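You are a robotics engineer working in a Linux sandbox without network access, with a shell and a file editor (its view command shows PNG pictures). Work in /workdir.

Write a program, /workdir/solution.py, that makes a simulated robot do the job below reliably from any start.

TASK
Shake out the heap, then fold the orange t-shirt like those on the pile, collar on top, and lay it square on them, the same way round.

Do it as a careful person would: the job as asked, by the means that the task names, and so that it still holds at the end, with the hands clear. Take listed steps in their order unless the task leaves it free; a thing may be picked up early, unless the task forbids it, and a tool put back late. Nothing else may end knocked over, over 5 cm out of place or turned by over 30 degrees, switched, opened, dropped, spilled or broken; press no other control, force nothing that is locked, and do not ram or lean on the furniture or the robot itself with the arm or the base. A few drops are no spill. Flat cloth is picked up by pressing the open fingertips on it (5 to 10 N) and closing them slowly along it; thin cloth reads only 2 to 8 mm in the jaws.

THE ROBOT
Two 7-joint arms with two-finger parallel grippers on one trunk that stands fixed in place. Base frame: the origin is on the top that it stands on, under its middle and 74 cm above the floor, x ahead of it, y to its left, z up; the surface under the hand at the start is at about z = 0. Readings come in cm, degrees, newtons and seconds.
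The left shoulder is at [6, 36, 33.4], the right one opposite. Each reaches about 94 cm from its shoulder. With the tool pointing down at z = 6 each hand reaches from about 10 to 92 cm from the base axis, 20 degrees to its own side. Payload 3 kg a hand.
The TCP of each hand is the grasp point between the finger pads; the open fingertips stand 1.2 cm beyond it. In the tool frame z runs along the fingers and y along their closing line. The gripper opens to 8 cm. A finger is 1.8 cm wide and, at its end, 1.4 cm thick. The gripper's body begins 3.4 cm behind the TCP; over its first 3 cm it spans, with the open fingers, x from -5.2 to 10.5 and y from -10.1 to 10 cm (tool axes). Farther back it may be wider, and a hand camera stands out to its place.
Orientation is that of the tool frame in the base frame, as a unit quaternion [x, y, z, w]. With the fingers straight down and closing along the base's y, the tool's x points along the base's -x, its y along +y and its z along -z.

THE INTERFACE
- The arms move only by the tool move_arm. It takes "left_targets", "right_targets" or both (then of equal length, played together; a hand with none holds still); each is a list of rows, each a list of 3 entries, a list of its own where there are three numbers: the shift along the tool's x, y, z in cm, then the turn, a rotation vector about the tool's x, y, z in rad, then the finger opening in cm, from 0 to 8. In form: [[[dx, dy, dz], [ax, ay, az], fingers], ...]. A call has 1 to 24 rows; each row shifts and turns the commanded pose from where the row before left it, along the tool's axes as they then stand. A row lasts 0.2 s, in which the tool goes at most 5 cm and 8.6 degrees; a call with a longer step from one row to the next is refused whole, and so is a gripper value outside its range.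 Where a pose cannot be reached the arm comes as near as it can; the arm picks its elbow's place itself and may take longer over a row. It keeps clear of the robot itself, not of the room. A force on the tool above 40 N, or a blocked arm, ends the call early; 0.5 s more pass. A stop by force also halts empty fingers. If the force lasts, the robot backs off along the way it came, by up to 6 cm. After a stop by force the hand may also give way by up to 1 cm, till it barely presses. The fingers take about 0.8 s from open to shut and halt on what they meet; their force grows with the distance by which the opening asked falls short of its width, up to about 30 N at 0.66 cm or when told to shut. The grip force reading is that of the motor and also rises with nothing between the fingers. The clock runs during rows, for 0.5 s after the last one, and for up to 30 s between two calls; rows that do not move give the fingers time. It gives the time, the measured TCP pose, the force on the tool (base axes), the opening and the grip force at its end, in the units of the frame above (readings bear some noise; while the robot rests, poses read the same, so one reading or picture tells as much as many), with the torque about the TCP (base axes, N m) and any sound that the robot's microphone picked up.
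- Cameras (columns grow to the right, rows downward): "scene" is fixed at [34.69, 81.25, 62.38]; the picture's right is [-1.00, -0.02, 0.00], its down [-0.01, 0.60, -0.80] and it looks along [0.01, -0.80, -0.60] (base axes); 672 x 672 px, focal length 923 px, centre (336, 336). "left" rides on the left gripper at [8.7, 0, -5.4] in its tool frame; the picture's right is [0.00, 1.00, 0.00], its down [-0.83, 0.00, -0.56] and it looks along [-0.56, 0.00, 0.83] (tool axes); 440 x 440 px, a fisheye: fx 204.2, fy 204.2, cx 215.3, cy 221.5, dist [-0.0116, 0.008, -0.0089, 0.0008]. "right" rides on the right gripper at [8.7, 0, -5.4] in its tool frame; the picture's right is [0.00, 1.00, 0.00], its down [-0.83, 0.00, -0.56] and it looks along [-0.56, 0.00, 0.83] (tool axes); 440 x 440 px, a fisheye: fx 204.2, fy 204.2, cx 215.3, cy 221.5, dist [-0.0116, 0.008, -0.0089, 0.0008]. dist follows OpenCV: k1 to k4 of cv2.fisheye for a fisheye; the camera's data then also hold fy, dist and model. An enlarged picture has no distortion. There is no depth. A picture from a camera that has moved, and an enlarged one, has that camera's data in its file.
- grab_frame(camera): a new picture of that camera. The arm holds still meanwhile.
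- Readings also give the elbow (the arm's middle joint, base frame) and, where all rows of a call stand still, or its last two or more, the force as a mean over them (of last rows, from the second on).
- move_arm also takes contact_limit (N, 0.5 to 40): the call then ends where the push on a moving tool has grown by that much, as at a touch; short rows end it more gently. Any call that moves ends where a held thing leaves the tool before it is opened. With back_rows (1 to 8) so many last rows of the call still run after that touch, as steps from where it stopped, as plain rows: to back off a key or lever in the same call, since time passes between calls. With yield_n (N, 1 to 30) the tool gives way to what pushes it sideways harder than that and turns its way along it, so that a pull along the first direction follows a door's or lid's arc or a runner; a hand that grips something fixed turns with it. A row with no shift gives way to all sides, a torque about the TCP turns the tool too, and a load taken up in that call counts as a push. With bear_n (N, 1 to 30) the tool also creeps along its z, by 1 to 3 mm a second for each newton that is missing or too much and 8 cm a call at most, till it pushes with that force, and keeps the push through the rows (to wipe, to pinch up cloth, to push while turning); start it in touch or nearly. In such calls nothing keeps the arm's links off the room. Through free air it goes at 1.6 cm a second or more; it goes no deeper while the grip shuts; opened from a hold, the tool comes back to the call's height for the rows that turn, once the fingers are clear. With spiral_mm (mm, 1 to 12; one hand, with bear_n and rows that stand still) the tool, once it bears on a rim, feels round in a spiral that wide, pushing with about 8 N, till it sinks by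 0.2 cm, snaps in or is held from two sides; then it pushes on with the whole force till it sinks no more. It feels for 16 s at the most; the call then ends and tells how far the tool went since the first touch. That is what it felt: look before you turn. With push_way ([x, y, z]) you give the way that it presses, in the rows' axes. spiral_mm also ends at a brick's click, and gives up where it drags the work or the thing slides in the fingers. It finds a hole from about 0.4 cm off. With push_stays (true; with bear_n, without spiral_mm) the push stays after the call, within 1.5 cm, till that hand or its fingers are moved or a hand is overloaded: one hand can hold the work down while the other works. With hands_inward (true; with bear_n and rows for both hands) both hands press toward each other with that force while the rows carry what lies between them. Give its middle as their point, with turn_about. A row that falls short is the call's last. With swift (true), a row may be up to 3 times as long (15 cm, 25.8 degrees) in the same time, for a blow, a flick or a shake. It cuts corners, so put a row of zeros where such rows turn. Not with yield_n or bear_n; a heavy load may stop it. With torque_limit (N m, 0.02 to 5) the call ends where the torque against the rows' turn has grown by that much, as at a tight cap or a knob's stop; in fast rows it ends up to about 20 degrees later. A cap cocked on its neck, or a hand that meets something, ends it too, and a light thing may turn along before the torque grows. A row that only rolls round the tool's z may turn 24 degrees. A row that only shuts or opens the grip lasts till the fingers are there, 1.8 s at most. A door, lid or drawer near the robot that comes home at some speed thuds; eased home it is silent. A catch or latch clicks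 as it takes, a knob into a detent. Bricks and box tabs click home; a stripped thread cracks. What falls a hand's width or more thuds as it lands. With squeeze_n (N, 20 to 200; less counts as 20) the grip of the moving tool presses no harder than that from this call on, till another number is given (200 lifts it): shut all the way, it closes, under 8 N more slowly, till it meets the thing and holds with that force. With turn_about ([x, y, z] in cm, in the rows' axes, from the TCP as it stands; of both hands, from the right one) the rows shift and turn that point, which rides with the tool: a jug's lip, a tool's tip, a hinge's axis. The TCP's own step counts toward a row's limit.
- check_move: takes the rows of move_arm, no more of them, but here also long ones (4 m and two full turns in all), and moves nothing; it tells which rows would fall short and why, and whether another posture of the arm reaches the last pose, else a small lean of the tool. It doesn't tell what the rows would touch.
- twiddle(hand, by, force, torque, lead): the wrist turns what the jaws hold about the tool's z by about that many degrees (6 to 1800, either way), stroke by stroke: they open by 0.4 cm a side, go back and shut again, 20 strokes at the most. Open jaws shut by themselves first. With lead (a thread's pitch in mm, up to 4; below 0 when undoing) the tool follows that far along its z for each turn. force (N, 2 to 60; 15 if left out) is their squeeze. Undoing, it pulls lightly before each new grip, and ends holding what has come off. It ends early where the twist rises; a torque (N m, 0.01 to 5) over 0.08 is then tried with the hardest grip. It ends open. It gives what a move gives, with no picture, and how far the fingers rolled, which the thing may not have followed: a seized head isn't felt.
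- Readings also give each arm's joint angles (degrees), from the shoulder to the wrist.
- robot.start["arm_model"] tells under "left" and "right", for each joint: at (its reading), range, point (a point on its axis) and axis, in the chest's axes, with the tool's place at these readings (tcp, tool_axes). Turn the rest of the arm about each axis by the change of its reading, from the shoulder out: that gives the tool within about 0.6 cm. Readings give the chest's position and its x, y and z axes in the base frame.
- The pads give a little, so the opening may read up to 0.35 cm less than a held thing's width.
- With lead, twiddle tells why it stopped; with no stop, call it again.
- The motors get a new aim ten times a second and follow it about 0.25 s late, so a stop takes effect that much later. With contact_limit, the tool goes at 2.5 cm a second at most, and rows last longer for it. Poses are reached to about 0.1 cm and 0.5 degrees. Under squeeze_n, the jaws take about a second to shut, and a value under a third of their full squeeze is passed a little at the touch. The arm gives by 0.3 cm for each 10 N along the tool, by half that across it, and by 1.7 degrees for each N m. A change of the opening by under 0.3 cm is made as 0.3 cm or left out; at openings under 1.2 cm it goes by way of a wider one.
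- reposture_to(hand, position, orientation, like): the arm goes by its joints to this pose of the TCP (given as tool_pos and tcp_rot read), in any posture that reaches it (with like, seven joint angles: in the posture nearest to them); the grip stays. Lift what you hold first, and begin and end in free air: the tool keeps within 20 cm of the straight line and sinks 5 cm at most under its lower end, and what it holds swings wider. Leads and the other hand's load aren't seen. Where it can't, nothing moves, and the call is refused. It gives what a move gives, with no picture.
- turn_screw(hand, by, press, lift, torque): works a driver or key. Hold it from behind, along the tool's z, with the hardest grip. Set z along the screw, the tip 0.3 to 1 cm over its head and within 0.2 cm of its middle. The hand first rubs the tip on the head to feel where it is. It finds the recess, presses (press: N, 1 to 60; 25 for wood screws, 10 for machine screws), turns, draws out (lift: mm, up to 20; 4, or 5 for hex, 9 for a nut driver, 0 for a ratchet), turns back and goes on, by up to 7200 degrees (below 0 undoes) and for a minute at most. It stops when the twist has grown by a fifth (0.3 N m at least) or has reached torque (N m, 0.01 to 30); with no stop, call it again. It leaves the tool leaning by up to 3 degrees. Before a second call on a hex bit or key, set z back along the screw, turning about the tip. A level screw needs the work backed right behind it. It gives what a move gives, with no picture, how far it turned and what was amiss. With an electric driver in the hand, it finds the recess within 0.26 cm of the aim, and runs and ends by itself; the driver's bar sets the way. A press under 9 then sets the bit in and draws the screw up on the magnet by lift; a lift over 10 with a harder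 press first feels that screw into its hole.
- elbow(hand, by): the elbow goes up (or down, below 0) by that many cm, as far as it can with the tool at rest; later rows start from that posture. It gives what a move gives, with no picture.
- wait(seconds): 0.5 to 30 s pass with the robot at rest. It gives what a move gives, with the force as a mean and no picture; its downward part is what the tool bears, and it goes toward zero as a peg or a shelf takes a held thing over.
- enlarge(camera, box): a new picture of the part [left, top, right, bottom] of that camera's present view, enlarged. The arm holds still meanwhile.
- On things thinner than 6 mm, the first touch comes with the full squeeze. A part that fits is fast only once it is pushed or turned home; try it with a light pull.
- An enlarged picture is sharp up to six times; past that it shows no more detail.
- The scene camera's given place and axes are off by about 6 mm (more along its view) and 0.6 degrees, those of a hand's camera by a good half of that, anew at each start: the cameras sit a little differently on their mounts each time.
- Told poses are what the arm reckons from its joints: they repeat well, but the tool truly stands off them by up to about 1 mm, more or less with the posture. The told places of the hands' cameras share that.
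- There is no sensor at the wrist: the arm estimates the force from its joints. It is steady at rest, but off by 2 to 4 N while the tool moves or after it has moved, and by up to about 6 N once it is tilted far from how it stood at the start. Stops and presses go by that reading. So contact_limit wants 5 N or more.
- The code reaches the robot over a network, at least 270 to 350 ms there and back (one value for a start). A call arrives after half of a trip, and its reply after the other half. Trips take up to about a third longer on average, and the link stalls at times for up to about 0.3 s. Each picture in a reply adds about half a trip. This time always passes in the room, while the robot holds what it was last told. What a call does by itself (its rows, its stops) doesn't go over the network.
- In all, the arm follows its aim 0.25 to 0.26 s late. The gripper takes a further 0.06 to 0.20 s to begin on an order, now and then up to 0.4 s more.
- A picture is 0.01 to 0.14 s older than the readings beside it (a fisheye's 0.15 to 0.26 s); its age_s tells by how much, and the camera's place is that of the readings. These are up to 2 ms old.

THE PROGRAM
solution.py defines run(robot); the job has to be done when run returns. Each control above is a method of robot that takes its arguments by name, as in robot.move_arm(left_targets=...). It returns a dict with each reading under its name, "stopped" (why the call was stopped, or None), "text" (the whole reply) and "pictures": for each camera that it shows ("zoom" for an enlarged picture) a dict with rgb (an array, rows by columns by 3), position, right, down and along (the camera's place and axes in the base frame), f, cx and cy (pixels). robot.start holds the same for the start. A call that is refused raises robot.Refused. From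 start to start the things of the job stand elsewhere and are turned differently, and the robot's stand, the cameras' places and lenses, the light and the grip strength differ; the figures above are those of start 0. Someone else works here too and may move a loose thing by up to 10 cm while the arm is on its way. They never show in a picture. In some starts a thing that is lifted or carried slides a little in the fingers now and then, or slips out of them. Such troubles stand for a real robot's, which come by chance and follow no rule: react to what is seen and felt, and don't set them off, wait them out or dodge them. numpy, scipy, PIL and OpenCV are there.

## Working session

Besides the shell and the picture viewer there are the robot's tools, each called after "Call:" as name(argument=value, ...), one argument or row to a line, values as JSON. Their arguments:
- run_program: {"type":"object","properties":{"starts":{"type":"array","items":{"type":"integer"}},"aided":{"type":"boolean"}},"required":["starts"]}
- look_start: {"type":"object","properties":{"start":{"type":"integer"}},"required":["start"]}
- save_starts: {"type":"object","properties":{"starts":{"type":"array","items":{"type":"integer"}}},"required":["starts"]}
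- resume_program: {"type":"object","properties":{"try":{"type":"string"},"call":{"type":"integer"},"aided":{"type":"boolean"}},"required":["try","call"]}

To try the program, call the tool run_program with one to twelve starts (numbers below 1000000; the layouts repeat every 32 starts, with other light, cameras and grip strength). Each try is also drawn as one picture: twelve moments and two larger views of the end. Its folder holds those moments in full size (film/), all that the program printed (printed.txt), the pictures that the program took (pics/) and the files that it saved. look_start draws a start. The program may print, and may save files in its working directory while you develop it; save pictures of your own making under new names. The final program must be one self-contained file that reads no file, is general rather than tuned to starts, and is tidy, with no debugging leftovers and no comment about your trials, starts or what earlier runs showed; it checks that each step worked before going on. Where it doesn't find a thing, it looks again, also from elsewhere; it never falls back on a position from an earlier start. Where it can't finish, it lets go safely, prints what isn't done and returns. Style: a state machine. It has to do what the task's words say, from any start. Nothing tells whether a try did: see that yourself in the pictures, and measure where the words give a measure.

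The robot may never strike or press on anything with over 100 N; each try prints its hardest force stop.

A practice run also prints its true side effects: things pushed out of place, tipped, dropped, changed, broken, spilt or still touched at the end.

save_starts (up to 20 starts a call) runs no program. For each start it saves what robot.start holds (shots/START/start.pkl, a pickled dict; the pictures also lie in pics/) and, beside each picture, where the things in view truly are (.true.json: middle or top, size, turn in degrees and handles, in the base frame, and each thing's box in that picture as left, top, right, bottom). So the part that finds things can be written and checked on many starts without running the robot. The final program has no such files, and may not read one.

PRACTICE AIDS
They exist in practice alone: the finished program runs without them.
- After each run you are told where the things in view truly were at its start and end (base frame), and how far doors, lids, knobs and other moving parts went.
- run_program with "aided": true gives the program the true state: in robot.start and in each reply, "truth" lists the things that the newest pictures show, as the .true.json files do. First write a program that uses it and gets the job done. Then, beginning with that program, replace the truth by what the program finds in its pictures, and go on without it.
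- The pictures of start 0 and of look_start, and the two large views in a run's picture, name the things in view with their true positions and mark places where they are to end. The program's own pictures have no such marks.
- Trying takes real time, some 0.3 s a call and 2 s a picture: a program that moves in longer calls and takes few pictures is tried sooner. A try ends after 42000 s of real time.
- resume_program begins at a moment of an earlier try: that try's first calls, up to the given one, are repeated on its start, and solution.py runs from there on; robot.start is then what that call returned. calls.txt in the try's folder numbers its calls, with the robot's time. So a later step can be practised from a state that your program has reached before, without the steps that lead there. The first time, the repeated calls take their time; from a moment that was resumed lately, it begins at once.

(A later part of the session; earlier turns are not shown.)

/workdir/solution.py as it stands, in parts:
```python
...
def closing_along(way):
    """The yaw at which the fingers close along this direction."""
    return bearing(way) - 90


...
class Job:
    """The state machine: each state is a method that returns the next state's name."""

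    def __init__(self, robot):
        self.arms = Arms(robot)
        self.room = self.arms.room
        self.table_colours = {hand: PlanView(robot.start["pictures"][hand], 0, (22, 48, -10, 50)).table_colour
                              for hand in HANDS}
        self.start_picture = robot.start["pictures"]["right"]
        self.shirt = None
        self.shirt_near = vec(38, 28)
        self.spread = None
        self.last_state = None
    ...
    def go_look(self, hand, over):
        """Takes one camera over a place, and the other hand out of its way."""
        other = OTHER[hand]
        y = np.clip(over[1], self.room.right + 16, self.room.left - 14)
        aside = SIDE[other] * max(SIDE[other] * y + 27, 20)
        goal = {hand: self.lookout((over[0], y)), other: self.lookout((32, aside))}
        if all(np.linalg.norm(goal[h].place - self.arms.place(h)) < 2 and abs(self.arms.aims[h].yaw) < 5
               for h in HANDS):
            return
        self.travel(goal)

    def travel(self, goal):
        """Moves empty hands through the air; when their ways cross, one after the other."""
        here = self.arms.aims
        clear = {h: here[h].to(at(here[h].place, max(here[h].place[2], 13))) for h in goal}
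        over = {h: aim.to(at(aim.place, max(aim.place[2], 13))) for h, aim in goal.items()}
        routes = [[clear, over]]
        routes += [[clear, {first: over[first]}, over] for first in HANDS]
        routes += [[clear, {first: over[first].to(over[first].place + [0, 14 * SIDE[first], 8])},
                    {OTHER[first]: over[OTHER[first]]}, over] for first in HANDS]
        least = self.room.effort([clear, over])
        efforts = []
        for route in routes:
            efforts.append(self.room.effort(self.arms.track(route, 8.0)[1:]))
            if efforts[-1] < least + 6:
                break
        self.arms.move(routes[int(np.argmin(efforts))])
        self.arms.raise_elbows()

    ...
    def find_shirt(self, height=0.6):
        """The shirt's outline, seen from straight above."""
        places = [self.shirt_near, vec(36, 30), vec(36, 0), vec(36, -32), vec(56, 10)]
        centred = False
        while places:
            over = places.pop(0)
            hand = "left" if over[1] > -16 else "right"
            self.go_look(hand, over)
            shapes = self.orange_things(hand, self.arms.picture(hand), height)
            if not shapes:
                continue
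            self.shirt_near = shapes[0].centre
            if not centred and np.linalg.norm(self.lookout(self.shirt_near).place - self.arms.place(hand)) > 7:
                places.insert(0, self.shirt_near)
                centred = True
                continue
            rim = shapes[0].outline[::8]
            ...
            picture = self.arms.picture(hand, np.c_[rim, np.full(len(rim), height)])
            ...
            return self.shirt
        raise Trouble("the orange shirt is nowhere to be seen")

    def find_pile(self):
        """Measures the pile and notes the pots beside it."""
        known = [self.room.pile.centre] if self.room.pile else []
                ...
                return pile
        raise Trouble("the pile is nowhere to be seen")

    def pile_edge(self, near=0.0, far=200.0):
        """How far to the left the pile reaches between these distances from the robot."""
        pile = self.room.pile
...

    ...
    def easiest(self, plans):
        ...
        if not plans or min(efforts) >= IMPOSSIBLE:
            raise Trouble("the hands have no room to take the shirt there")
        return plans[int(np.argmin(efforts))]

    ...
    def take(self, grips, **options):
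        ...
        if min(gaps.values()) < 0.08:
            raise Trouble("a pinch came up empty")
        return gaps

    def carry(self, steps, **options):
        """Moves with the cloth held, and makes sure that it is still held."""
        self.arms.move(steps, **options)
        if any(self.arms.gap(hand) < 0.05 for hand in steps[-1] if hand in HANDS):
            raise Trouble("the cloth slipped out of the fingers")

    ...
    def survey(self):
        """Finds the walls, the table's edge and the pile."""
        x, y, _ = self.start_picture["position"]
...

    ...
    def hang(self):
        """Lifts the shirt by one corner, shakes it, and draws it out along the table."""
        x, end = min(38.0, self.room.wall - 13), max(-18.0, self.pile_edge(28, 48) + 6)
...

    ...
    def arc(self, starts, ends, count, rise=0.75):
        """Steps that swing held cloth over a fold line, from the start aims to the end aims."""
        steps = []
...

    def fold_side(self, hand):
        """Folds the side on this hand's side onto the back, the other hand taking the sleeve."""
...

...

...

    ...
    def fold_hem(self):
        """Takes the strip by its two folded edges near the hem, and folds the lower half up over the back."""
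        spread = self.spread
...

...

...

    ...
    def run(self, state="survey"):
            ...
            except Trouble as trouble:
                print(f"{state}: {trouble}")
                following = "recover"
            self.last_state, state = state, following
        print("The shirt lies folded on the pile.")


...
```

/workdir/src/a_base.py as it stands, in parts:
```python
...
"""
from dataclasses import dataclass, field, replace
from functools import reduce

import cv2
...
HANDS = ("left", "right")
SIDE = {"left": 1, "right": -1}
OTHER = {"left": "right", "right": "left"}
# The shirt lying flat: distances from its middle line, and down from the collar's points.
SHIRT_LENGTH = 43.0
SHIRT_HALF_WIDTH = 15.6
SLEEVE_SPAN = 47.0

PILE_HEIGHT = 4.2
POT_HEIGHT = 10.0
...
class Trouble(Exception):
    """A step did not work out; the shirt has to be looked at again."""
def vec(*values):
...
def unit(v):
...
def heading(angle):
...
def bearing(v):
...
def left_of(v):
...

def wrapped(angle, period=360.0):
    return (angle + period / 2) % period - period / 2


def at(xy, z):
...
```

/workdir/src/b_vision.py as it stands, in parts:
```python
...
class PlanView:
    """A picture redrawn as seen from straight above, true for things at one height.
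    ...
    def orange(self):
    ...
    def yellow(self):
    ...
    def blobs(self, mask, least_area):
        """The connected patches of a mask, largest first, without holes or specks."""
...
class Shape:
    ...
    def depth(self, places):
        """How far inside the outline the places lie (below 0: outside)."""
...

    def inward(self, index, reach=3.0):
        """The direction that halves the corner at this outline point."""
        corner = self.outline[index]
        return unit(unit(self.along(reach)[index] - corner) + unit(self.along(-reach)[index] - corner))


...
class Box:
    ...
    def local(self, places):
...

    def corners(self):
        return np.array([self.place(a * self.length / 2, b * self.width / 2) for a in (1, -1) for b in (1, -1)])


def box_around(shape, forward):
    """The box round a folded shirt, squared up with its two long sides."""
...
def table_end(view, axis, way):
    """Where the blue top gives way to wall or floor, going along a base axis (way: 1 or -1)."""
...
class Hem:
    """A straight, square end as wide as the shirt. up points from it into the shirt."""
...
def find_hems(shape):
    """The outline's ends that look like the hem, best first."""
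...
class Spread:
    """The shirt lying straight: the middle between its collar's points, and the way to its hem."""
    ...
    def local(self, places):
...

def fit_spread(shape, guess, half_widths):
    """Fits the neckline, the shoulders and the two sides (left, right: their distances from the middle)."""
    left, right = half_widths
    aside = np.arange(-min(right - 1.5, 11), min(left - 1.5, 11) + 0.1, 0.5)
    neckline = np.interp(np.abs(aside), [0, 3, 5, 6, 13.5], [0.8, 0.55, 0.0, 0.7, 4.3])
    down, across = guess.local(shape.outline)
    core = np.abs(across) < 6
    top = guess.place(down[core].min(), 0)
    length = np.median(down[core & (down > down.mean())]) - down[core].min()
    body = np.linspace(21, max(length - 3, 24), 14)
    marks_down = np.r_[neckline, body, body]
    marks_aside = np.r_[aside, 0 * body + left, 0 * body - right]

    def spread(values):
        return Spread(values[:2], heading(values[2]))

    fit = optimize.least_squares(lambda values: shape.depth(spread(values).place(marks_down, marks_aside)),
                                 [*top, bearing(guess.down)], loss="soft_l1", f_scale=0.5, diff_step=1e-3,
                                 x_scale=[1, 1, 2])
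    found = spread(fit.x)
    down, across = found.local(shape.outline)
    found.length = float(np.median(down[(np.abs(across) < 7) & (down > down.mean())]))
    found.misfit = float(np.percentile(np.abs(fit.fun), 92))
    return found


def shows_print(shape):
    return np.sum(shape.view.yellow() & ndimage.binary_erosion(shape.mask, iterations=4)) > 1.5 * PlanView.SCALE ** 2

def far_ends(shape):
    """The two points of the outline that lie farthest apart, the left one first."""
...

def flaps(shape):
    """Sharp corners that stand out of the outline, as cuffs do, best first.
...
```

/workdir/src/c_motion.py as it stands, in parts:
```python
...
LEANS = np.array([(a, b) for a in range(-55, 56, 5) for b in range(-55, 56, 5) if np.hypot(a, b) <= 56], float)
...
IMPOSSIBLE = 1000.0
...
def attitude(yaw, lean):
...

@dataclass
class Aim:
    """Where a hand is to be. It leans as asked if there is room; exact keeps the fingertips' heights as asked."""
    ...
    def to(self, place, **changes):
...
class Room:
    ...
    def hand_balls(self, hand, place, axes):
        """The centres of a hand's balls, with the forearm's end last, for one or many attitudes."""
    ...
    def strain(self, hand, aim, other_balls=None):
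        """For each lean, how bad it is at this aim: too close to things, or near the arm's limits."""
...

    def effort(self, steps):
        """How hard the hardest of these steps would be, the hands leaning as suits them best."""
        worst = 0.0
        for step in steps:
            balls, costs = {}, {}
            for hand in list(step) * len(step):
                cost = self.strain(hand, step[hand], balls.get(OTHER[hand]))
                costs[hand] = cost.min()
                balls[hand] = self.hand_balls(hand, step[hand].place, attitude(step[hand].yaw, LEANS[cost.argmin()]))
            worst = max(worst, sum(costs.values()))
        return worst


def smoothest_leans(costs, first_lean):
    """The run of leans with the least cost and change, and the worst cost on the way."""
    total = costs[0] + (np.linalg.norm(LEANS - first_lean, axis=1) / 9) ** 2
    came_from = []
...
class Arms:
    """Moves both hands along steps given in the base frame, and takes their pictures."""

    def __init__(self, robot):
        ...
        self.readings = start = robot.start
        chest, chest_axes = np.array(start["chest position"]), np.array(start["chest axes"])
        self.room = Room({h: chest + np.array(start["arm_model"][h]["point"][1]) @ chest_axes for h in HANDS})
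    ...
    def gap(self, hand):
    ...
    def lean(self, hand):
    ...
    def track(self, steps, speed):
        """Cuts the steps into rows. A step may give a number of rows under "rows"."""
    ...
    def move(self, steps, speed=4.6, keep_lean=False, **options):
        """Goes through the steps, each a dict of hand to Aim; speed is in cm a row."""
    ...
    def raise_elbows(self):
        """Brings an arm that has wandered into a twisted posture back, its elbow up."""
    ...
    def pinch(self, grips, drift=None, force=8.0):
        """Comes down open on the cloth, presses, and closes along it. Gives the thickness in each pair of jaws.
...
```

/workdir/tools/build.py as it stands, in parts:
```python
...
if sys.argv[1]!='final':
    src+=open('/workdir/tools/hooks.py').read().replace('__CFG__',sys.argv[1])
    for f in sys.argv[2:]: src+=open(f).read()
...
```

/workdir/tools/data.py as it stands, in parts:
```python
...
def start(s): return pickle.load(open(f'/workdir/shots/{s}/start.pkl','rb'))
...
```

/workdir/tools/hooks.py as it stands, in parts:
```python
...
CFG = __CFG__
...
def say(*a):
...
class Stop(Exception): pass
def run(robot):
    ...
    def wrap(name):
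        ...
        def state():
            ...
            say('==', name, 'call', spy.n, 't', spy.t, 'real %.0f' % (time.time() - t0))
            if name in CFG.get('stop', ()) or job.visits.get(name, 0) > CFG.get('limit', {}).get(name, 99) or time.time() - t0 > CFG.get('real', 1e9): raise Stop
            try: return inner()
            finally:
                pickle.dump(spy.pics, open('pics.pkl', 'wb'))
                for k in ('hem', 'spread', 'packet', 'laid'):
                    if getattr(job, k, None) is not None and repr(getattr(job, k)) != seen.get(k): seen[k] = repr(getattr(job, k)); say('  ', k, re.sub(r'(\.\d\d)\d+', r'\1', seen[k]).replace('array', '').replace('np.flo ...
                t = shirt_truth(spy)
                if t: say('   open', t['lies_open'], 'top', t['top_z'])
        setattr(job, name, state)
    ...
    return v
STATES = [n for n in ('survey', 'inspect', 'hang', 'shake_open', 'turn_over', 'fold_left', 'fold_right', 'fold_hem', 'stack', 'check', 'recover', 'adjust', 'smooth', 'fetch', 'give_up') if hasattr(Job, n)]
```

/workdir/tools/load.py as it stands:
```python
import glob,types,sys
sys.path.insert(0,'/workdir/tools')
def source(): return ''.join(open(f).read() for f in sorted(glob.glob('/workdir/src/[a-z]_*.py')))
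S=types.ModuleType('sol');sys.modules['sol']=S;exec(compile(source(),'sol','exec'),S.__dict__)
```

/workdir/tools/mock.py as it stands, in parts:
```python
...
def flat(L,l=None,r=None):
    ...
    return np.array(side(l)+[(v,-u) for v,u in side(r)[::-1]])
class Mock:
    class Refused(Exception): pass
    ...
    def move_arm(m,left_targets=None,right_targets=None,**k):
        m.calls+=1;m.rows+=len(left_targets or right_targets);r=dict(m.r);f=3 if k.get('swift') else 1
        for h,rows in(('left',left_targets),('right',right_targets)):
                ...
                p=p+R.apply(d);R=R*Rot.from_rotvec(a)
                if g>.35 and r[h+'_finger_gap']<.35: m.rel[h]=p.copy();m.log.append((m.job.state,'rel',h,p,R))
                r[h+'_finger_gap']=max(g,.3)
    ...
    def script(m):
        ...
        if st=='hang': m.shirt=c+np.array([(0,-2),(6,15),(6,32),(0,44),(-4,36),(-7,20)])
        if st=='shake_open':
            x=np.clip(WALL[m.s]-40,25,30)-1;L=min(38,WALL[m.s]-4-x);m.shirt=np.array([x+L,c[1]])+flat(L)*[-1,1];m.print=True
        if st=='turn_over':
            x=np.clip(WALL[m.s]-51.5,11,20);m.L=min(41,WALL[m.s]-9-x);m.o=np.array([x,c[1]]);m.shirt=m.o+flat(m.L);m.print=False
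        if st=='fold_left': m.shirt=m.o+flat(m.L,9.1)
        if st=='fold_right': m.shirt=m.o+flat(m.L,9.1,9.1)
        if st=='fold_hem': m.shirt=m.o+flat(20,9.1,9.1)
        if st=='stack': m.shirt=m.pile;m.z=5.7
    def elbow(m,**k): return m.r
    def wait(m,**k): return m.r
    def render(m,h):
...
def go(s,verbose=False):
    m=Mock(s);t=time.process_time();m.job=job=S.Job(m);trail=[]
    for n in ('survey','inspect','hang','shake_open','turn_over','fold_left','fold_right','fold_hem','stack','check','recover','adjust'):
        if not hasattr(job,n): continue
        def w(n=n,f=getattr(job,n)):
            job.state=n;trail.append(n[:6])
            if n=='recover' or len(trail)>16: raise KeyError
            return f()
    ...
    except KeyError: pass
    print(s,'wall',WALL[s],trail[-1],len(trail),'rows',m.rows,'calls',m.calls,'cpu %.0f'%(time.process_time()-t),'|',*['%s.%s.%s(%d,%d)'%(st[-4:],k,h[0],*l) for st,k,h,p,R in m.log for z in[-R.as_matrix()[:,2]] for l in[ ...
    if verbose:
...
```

View /workdir/viz/a.png

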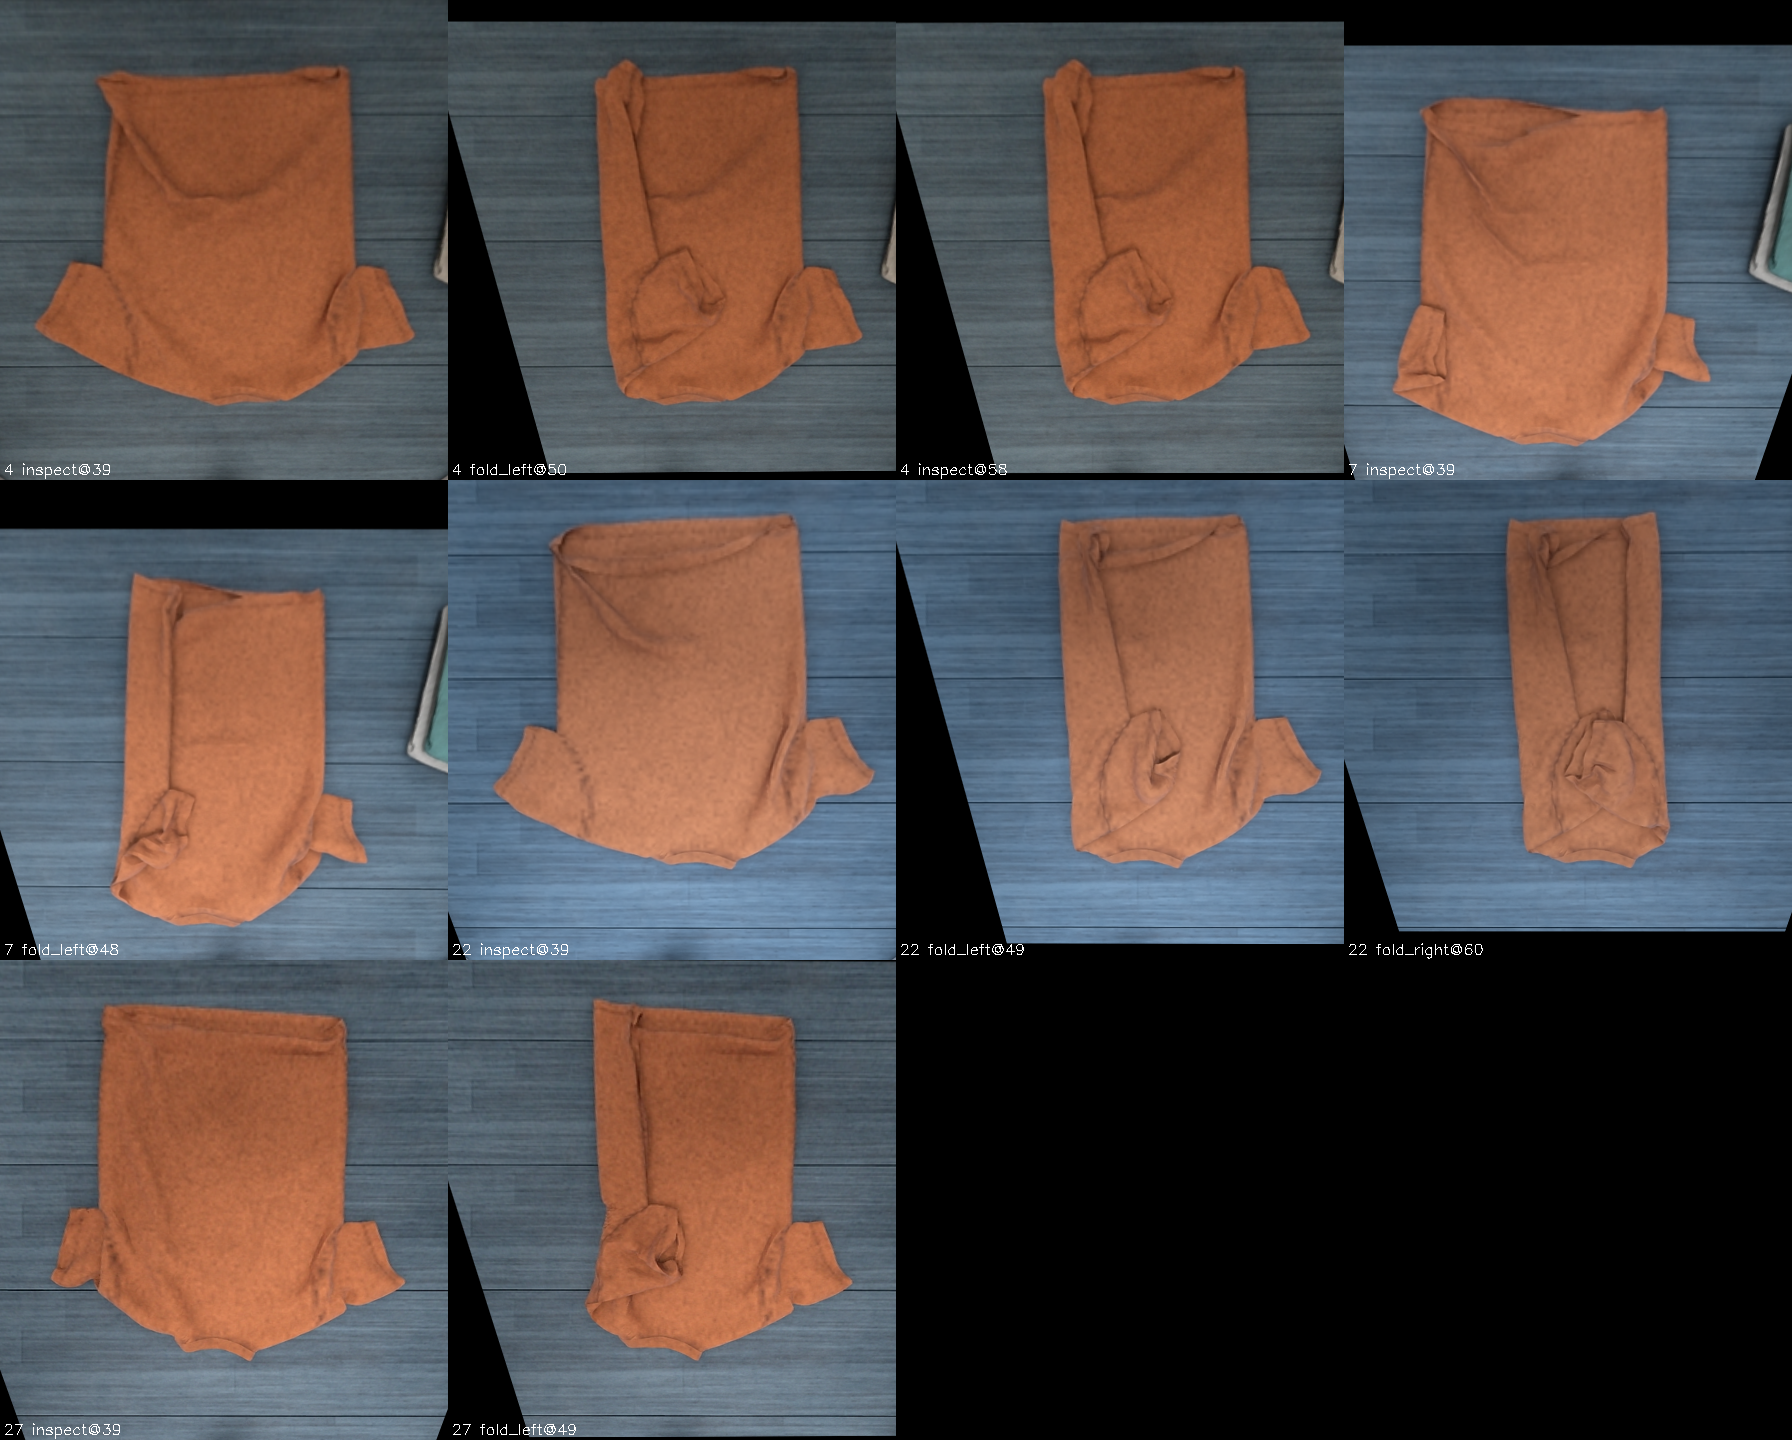

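```bash
cd /workdir; cat tools/x_self.py | head -30; cut -c1-400 runs/016_start22/printed.txt | head -20; cut -c1-400 runs/016_start22/notes.txt | head -20; python3 tools/raw.py 019_start22 px=440 per=4; python3 - <<'E'
import pickle,glob,re
for d in sorted(glob.glob('/workdir/runs/013_*'),key=lambda d:int(d.split('start')[1])):
    fs=sorted(glob.glob(d+'/state*.pkl'),key=lambda f:int(re.search(r'state(\d+)',f).group(1)))
    s=pickle.load(open(fs[3],'rb'))
    print(d[-7:],s['state'],{h:(a[2]['place'].round(0).tolist(),round(a[2]['yaw'])) for h,a in s['aims'].items()},[l.split()[5:7]+l.split()[9:11] for l in open(d+'/log.txt') if ' hang ' in l and 'n=7' in l][-1:])
E
```

```text
def setup(job, spy):
    A = job.arms
    def rows(h, poses):
        p, R = A.place(h), A.axes(h); out = []
        for q, Q in poses:
            out.append([(R.T @ (q - p)).tolist(), Rotation.from_matrix(R.T @ Q).as_rotvec().tolist(), 3.0]); p, R = q, Q
        return out
    def survey():
        job.room.wall = 75
        A.move([{h: job.lookout((32, SIDE[h] * 22)) for h in HANDS}])
        for x, y, z in ((23, -2, 4), (23, -2, 14), (42, 0, 4), (60, 0, 3), (42, -35, 8)):
            for yaws, lean in (((-90, 90), 0), ((-90, 90), 8), ((35, 35), 0), ((35, 35), 10), ((-35, -35), 10), ((0, 0), 0), ((0, 0), 15)):
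                T = {}
                seps = [30, 30] + list(np.arange(25, 8, -1.0))
                for h, yaw in zip(HANDS, yaws):
                    Q = attitude(yaw, (0, SIDE[h] * lean))
                    T[h + '_targets'] = rows(h, [(vec(x, y + SIDE[h] * s / 2, z + 15 * (k == 0)), Q) for k, s in enumerate(seps)])
                r = spy.check_move(**T)
                m = re.findall(r'row (\d+)', r['text'])
                first = min(map(int, m)) if m else None
                model = [s for s in seps if job.room.strain('left', Aim(vec(x, y + s / 2, z), yaws[0], 3), job.room.hand_balls('right', vec(x, y - s / 2, z), attitude(yaws[1], (0, -lean))))[np.argmin(np.linalg.norm(LEANS - (0, lean), axis=1))] < IMPOSSIBLE]
                say((x, y, z), yaws, lean, 'first bad sep', first and seps[first - 1], 'model min', min(model, default=None), r['text'][:150].replace('\n', ' '))
        raise Stop
    job.survey = survey
 t 3.3 real 80
(23, -2, 4) (-90, 90) 0 first bad sep 30 model min 13.0 left hand would fall short: row 3 (row 3: the arm would meet the other arm; short by 0.9 cm and 0.0 degrees; another posture of the arm reaches the la
(23, -2, 4) (-90, 90) 8 first bad sep 30 model min 11.0 right hand would fall short: row 1, 2, 3, 4, 5, 6, 7 (row 1: joint 2, 4 at its end (1 is at the shoulder); short by 2.0 cm and 7.0 degrees; another po
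(23, -2, 4) (35, 35) 0 first bad sep 30 model min 18.0 right hand would fall short: row 2, 3, 4 (row 2: joint 2, 4 at its end (1 is at the shoulder); short by 11.0 cm and 0.0 degrees; another posture of th
(23, -2, 4) (35, 35) 10 first bad sep 30 model min 16.0 left hand would fall short: row 7 (row 7: the arm would meet the other arm; short by 0.4 cm and 0.0 degrees; another posture of the arm reaches the la
(23, -2, 4) (-35, -35) 10 first bad sep 30 model min 16.0 left hand would fall short: row 7 (row 7: the arm would meet the other arm; short by 0.4 cm and 0.0 degrees; another posture of the arm reaches the la
(23, -2, 4) (0, 0) 0 first bad sep 30 model min 23.0 right hand would fall short: row 2 (row 2: joint 2, 4 at its end (1 is at the shoulder); short by 11.0 cm and 0.0 degrees; another posture of the arm 
(23, -2, 4) (0, 0) 15 first bad sep 30 model min 20.0 left hand would fall short: row 1, 2 (row 1: joint 2, 4 at its end (1 is at the shoulder); short by 1.0 cm and 1.0 degrees; another posture of the arm
(23, -2, 14) (-90, 90) 0 first bad sep 30 model min 13.0 right hand would fall short: row 2 (row 2: joint 2, 4 at its end (1 is at the shoulder); short by 1.1 cm and 0.0 degrees; another posture of the arm r
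(23, -2, 14) (-90, 90) 8 first bad sep 30 model min 11.0 right hand would fall short: row 2, 3, 4, 9 (row 2: joint 2, 4 at its end (1 is at the shoulder); short by 8.5 cm and 0.0 degrees; another posture of 
(23, -2, 14) (35, 35) 0 first bad sep 30 model min 18.0 right hand would fall short: row 2 (row 2: joint 2, 4 at its end (1 is at the shoulder); short by 1.1 cm and 0.0 degrees; another posture of the arm r
(23, -2, 14) (35, 35) 10 first bad sep 30 model min 16.0 left hand would fall short: row 10 (row 10: the arm would meet the other arm; short by 0.4 cm and 0.0 degrees; another posture of the arm reaches the 
(23, -2, 14) (-35, -35) 10 first bad sep 30 model min 16.0 left hand would fall short: row 10 (row 10: the arm would meet the other arm; short by 0.4 cm and 0.0 degrees; another posture of the arm reaches the 
(23, -2, 14) (0, 0) 0 first bad sep 30 model min 23.0 right hand would fall short: row 2, 18 (row 2: joint 2, 4 at its end (1 is at the shoulder); short by 1.1 cm and 0.0 degrees; another posture of the a
(23, -2, 14) (0, 0) 15 first bad sep 30 model min None left hand would fall short: row 2 (row 2: joint 2, 4 at its end (1 is at the shoulder); short by 6.6 cm and 0.0 degrees; another posture of the arm re
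(42, 0, 4) (-90, 90) 0 first bad sep None model min 13.0 every row is in reach
(42, 0, 4) (-90, 90) 8 first bad sep None model min 11.0 every row is in reach
(42, 0, 4) (35, 35) 0 first bad sep 9.0 model min 18.0 left hand would fall short: row 19 (row 19: the arm would meet the other arm; short by 0.3 cm and 0.0 degrees; another posture of the arm reaches the 
(42, 0, 4) (35, 35) 10 first bad sep None model min 16.0 every row is in reach
(42, 0, 4) (-35, -35) 10 first bad sep None model min 16.0 every row is in reach
(42, 0, 4) (0, 0) 0 first bad sep 9.0 model min 23.0 left hand would fall short: row 19 (row 19: the arm would meet the other arm; short by 0.3 cm and 0.0 degrees; another posture of the arm reaches the 
(880, 1760, 3)
_start0 inspect {'left': ([38.0, -18.0, 12.0], -65), 'right': ([36.0, -22.0, 38.0], 0)} [['L(56.8,22.3,1.8)', 'g0.22', 'R(36.1,-22.0,38.0)', 'g7.99']]
_start1 inspect {'left': ([38.0, -18.0, 12.0], -65), 'right': ([36.0, -22.0, 38.0], 0)} [['L(48.0,20.6,1.7)', 'g0.43', 'R(36.0,-22.0,38.0)', 'g8.0']]
_start3 inspect {'left': ([38.0, -18.0, 12.0], -65), 'right': ([36.0, -22.0, 38.0], 0)} [['L(60.9,21.9,1.7)', 'g0.26', 'R(36.0,-22.0,38.0)', 'g7.99']]
_start4 inspect {'left': ([38.0, -18.0, 12.0], -65), 'right': ([36.0, -22.0, 38.0], 0)} [['L(54.0,24.0,1.6)', 'g0.37', 'R(36.0,-22.0,37.9)', 'g8.01']]
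_start6 inspect {'left': ([38.0, -18.0, 12.0], -64), 'right': ([36.0, -22.0, 38.0], 0)} [['L(59.0,22.7,1.7)', 'g0.4', 'R(36.0,-22.0,38.0)', 'g8.0']]
_start7 inspect {'left': ([38.0, -17.0, 12.0], -64), 'right': ([36.0, -22.0, 38.0], 0)} [['L(49.0,36.8,1.8)', 'g0.64', 'R(36.0,-22.0,38.0)', 'g8.01']]
start14 inspect {'left': ([38.0, -9.0, 12.0], -65), 'right': ([36.0, -22.0, 38.0], 0)} [['L(36.0,22.0,38.0)', 'g8.0', 'R(62.9,-16.9,1.7)', 'g0.42']]
start16 inspect {'left': ([38.0, -8.0, 12.0], -64), 'right': ([36.0, -22.0, 38.0], 0)} [['L(60.6,26.9,1.7)', 'g0.28', 'R(36.0,-22.0,38.0)', 'g7.96']]
start17 inspect {'left': ([38.0, -18.0, 12.0], -65), 'right': ([36.0, -22.0, 38.0], 0)} [['L(57.6,19.5,2.0)', 'g0.48', 'R(36.0,-22.0,38.0)', 'g7.97']]
start19 inspect {'left': ([38.0, -18.0, 12.0], -65), 'right': ([36.0, -22.0, 38.0], 0)} [['L(48.5,24.1,1.7)', 'g0.4', 'R(36.1,-22.0,38.0)', 'g7.99']]
start22 inspect {'left': ([38.0, -18.0, 12.0], -65), 'right': ([36.0, -22.0, 38.0], 0)} [['L(55.9,27.9,1.6)', 'g0.37', 'R(36.1,-22.0,38.0)', 'g7.99']]
start27 inspect {'left': ([38.0, -18.0, 12.0], -64), 'right': ([36.0, -22.0, 38.0], 0)} [['L(61.8,24.3,1.6)', 'g0.65', 'R(36.0,-22.0,38.0)', 'g8.0']]
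```

View /workdir/viz/a.png

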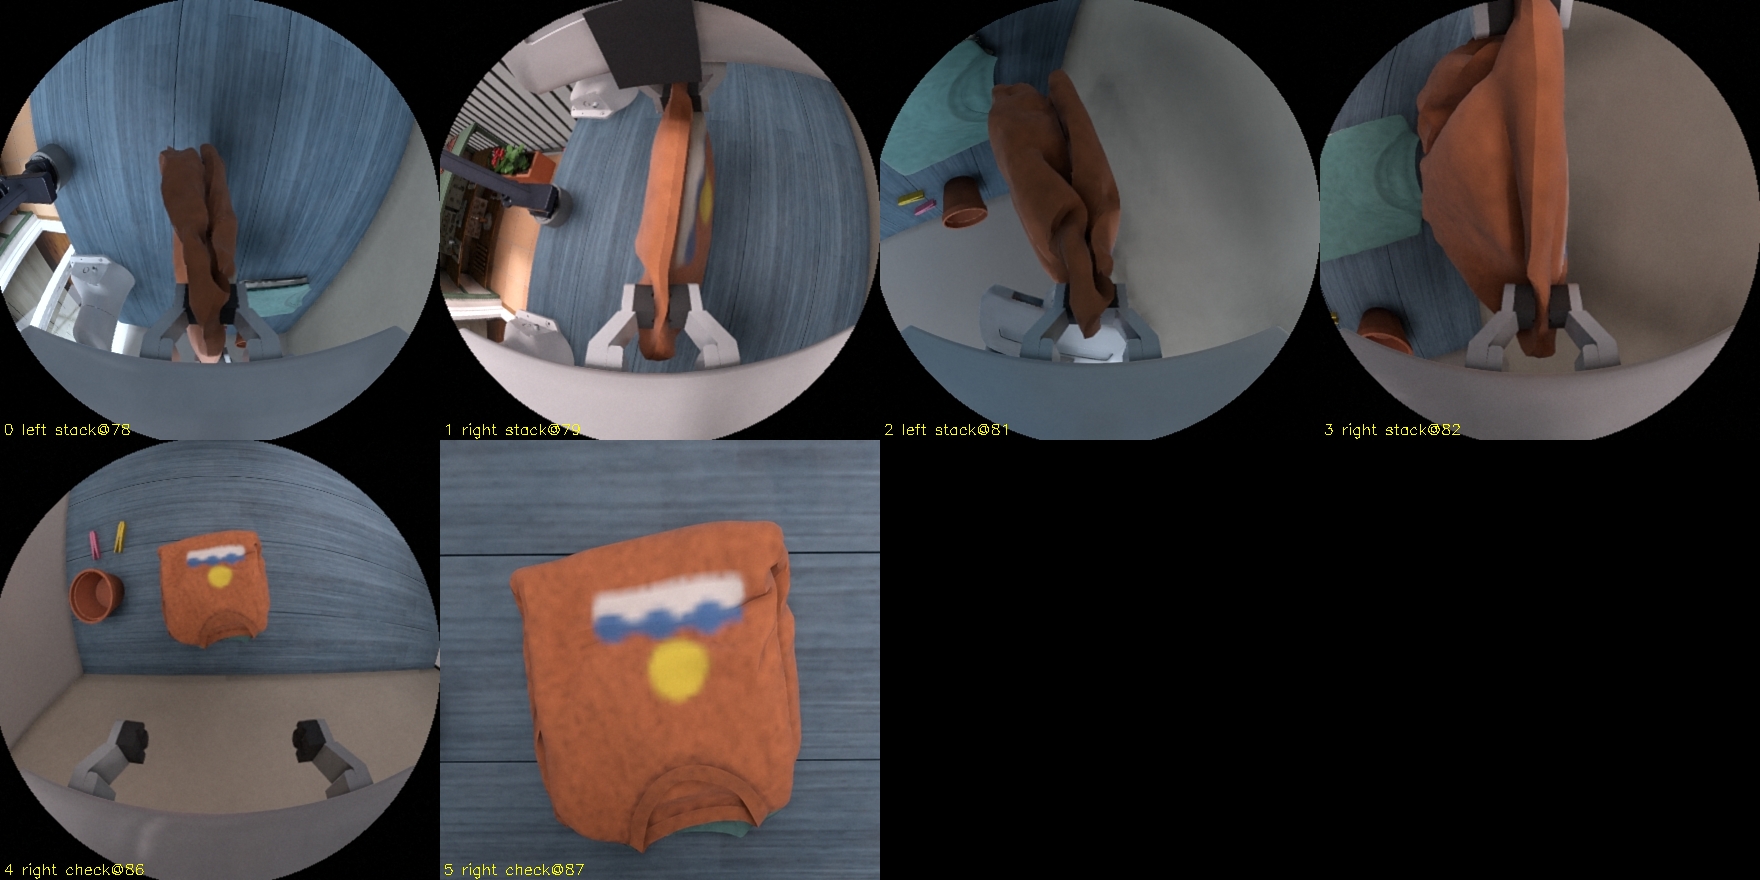

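```bash
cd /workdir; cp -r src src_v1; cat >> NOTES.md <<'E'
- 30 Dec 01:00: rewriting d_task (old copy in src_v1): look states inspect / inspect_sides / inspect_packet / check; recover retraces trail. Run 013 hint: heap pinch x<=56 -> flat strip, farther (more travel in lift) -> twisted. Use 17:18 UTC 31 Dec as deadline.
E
python3 - <<'E'
import re
p='/workdir/src/a_base.py'; s=open(p).read()
s=s.replace('''SHIRT_LENGTH = 43.0
SHIRT_HALF_WIDTH = 15.6
SLEEVE_SPAN = 47.0
''','''SHIRT_LENGTH = 43.0
SHIRT_HALF_WIDTH = 15.6
CUFF_DOWN, CUFF_ASIDE = 12.5, 23.5
ARMPIT_DOWN = 21.0
''')
s=s.replace('''def wrapped(''','''def leftward(v):
    """This direction or its opposite, whichever points to the robot's left."""
    return v if v[1] >= 0 else -v


def wrapped(''')
open(p,'w').write(s)

p='/workdir/src/b_vision.py'; s=open(p).read()
s=s.replace('''    def inward(self, index, reach=3.0):
        """The direction that halves the corner at this outline point."""
        corner = self.outline[index]
        return unit(unit(self.along(reach)[index] - corner) + unit(self.along(-reach)[index] - corner))
''','''    def inward(self, corner, reach=6.0):
        """The way from a corner into the cloth behind it."""
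        return unit(self.points[np.linalg.norm(self.points - corner, axis=1) < reach].mean(0) - corner)

    def farthest(self, way):
        return self.outline[np.argmax(self.outline @ way)]
''')
a=s.index('def fit_spread'); b=s.index('def shows_print')
s=s[:a]+'''def fit_spread(shape, guess, half_widths):
    """Fits the neckline, the shoulders and the two sides, given how far each side is from the middle."""
    left, right = half_widths["left"], half_widths["right"]
    aside = np.arange(-min(right - 1.5, 9), min(left - 1.5, 9) + 0.1, 0.5)
    neckline = np.interp(np.abs(aside), [0, 3, 5, 6, 13.5], [0.8, 0.55, 0.0, 0.7, 4.3])

    def ends(spread):
        down, across = spread.local(shape.outline)
        down = down[np.abs(across) <= max(5.5, np.abs(across).min())]
        return down.min(), np.median(down[down >= down.mean()])

    def spread(values):
        return Spread(values[:2], heading(values[2]))

    first, last = ends(guess)
    body = np.linspace(ARMPIT_DOWN, max(last - first - 4, 24), 14)
    marks = np.r_[neckline, body, body], np.r_[aside, 0 * body + left, 0 * body - right]
    values = [*guess.place(first, 0), bearing(guess.down)]
    for scale in (2.0, 0.6):
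        fit = optimize.least_squares(lambda values: shape.depth(spread(values).place(*marks)), values,
                                     loss="cauchy", f_scale=scale, x_scale=[1, 1, 2], jac=slopes(shape, spread, marks))
        values = fit.x
    found = spread(values)
    return replace(found, length=float(ends(found)[1]), misfit=float(np.percentile(np.abs(fit.fun), 92)))


'''+s[b:]
s=s.replace('''    values = [*guess.place(first, 0), bearing(guess.down)]
    for scale in (2.0, 0.6):
        fit = optimize.least_squares(lambda values: shape.depth(spread(values).place(*marks)), values,
                                     loss="cauchy", f_scale=scale, x_scale=[1, 1, 2], jac=slopes(shape, spread, marks))
        values = fit.x
    found = spread(values)
    return replace(found, length=float(ends(found)[1]), misfit=float(np.percentile(np.abs(fit.fun), 92)))
''','''
    def misses(values):
        return np.abs(shape.depth(spread(values).place(*marks)))

    values = best_pose(lambda values: np.log1p((misses(values) / 0.8) ** 2).sum(),
                       [*guess.place(first, 0), bearing(guess.down)])
    found = spread(values)
    return replace(found, length=float(ends(found)[1]), misfit=float(np.percentile(misses(values), 92)))
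''').replace('''0 * body - right]

''','''0 * body - right]

''')
s=s.replace('''@dataclass
class Box:''','''def best_pose(cost, pose, reach=1.5):
    """The x, y and angle near this pose at which the cost is least."""
    simplex = np.array(pose) + np.r_[[[0, 0, 0]], np.diag([reach, reach, 2 * reach])]
    return optimize.minimize(cost, pose, method="Nelder-Mead",
                             options={"initial_simplex": simplex, "xatol": 0.02, "fatol": 0.01}).x


@dataclass
class Box:''')
s=s.replace('''def flaps(shape):''','''def next_ends(shape):
    """For a shirt that was laid out askew: the corner that hung lowest, and the held end farther from it."""
    turning = shape.turning(3.0)
    lowest = shape.outline[np.argmax(0.08 * turning - shape.outline[:, 0])]
    held = max((shape.farthest(vec(0.8, side)) for side in (1, -1)), key=lambda end: np.linalg.norm(end - lowest))
    return np.array(sorted([lowest, held], key=lambda end: -end[1]))


def flaps(shape):''')
open(p,'w').write(s)

p='/workdir/src/c_motion.py'; s=open(p).read()
a=s.index('    def effort'); b=s.index('def smoothest_leans')
s=s[:a]+'''    def effort(self, steps):
        """How hard these steps would be, the hands leaning as suits them best."""
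        totals = []
        for step in steps:
            balls, costs = {}, {}
            for hand in list(step) * len(step):
                cost = self.strain(hand, step[hand], balls.get(OTHER[hand]))
                costs[hand] = cost.min()
                balls[hand] = self.hand_balls(hand, step[hand].place, attitude(step[hand].yaw, LEANS[cost.argmin()]))
            totals.append(sum(costs.values()))
            if totals[-1] >= IMPOSSIBLE:
                break
        return max(totals) + 0.3 * np.mean(totals)


'''+s[b:]
open(p,'w').write(s)
E
cat > src/d_task.py <<'E'

# ---------------------------------------------------------------- the job

PRESS_HEIGHT = 2.3
EDGE_BITE = 1.0         # how far inside an edge the open jaws are centred
EDGE_DRIFT = 1.6        # their shift while closing, which keeps the finger on the cloth still
PILE_RIM = 0.7          # the lower shirts stand out of the top one by this much
TIME_FOR_FRESH_STARTS = 650.0
TIME_LIMIT = 1000.0
HEM_SKEW = 45.0
SHAKE_BY_HEM = True


def closing_along(way):
    """The yaw at which the fingers close along this direction."""
    return bearing(way) - 90


def turns_of(yaws):
    """Every way round that the hands can be turned with their fingers closing along the same lines."""
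    choices = [[wrapped(yaw, 180) + half_turn for half_turn in (-180, 0, 180)] for yaw in yaws.values()]
    return [dict(zip(yaws, choice)) for choice in product(*choices)]


def pair(x, y, z, span, yaws):
    """A step with the closed hands side by side, span apart."""
    return {h: Aim(vec(x, y + SIDE[h] * span / 2, z), yaws[h], 0.0) for h in HANDS}


def arc(starts, ends, count, rise=0.75):
    """Steps that swing held cloth over a fold line, from the start aims to the end aims."""
    steps = []
    for angle in np.pi * np.arange(1, count + 1) / count:
        step = {}
        for hand, end in ends.items():
            chord = end.place - starts[hand].place
            place = starts[hand].place + chord * (1 - np.cos(angle)) / 2
            step[hand] = end.to(place + [0, 0, rise * np.linalg.norm(chord) / 2 * np.sin(angle)])
        steps.append(step)
    return steps


class Job:
    """The state machine: each state is a method that returns the next state's name.

    Every state that handles the shirt is followed by one that looks at the outcome and chooses the next.
    """
    LOOKING_STATES = ("survey", "inspect", "inspect_sides", "inspect_packet", "check")

    def __init__(self, robot):
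        self.arms = Arms(robot)
        self.room = self.arms.room
        self.table_colours = {hand: PlanView(robot.start["pictures"][hand], 0, (22, 48, -10, 50)).table_colour
                              for hand in HANDS}
        self.start_picture = robot.start["pictures"]["right"]
        self.shirt_near = vec(38, 28)
        self.shirt = self.ends = self.hem = self.spread = self.packet = self.handle = self.side = None
        self.history = []       # the steps carried out since the shirt was last hung up by one corner
        self.trail = []         # the way that the hands have come with the cloth
        self.last_look = "survey"
        self.troubles = 0
        self.left_to_do = "the shirt is not shaken out, folded or laid on the pile"

    # ------------------------------------------------------------ looking

    def view(self, hand, picture, height, box=None):
        box = box or (2, self.room.wall - 0.5, self.room.right + 0.5, self.room.left - 0.5)
        return PlanView(picture, height, box, self.table_colours[hand])

    def lookout(self, over):
        return Aim(vec(np.clip(over[0] + 4, 34, self.room.wall - 13), over[1], 38), 0.0, 8.0, (10.0, 0.0))

    def out_of_the_way(self, hand, ys):
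        """Where a hand waits while the other one works at these distances to the left."""
        y = SIDE[hand] * max(np.max(SIDE[hand] * np.asarray(ys)) + 29, 20)
        return self.lookout((32, np.clip(y, self.room.right + 14, self.room.left - 4)))

    def go_look(self, hand, over):
        """Takes one camera over a place, and the other hand out of its way."""
        y = np.clip(over[1], self.room.right + 16, self.room.left - 14)
        goal = {hand: self.lookout((over[0], y)), OTHER[hand]: self.out_of_the_way(OTHER[hand], y)}
        if any(np.linalg.norm(goal[h].place - self.arms.place(h)) > 3 or abs(self.arms.aims[h].yaw) > 5
               for h in HANDS):
            self.travel(goal)

    def travel(self, goal):
        """Moves empty hands through the air; when their ways cross, one after the other."""
        here = self.arms.aims
        clear = {h: here[h].to(at(here[h].place, max(here[h].place[2], 13))) for h in HANDS}
        over = {h: aim.to(at(aim.place, max(aim.place[2], 13))) for h, aim in goal.items()}
        routes = [[clear, over]]
        routes += [[clear, {first: over[first]}, over] for first in HANDS]
        routes += [[clear, {first: over[first].to(over[first].place + [0, 14 * SIDE[first], 8])},
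                    {OTHER[first]: over[OTHER[first]]}, over] for first in HANDS]
        least = self.room.effort([clear, over])
        efforts = []
        for route in routes:
            efforts.append(self.room.effort(self.arms.track(route, 8.0)[1:]))
            if efforts[-1] < least + 6:
                break
        self.arms.move(routes[int(np.argmin(efforts))])
        self.arms.raise_elbows()

    def orange_things(self, hand, picture, height):
        view = self.view(hand, picture, height)
        shapes = view.blobs(view.orange() | view.yellow(), 60)
        return [shape for shape in shapes
                if shape.area > 220 or all(np.linalg.norm(shape.centre - pot) > 9 for pot in self.room.pots)]

    def find_shirt(self, height=0.6):
        """The shirt's outline, seen from straight above."""
        places = [self.shirt_near, vec(36, 30), vec(36, 0), vec(36, -32), vec(56, 10)]
        centred = False
        while places:
            over = places.pop(0)
            hand = "left" if over[1] > -12 else "right"
            self.go_look(hand, over)
            shapes = self.orange_things(hand, self.arms.picture(hand), height)
            if not shapes:
                continue
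            self.shirt_near = shapes[0].centre
            if not centred and np.linalg.norm(self.lookout(self.shirt_near).place - self.arms.place(hand)) > 7:
                places.insert(0, self.shirt_near)
                centred = True
                continue
            rim = shapes[0].outline[::8]
            rim = rim + 2.5 * (rim - self.shirt_near) / np.linalg.norm(rim - self.shirt_near, axis=1)[:, None]
            picture = self.arms.picture(hand, np.c_[rim, np.full(len(rim), height)])
            self.shirt = (self.orange_things(hand, picture, height) or shapes)[0]
            return self.shirt
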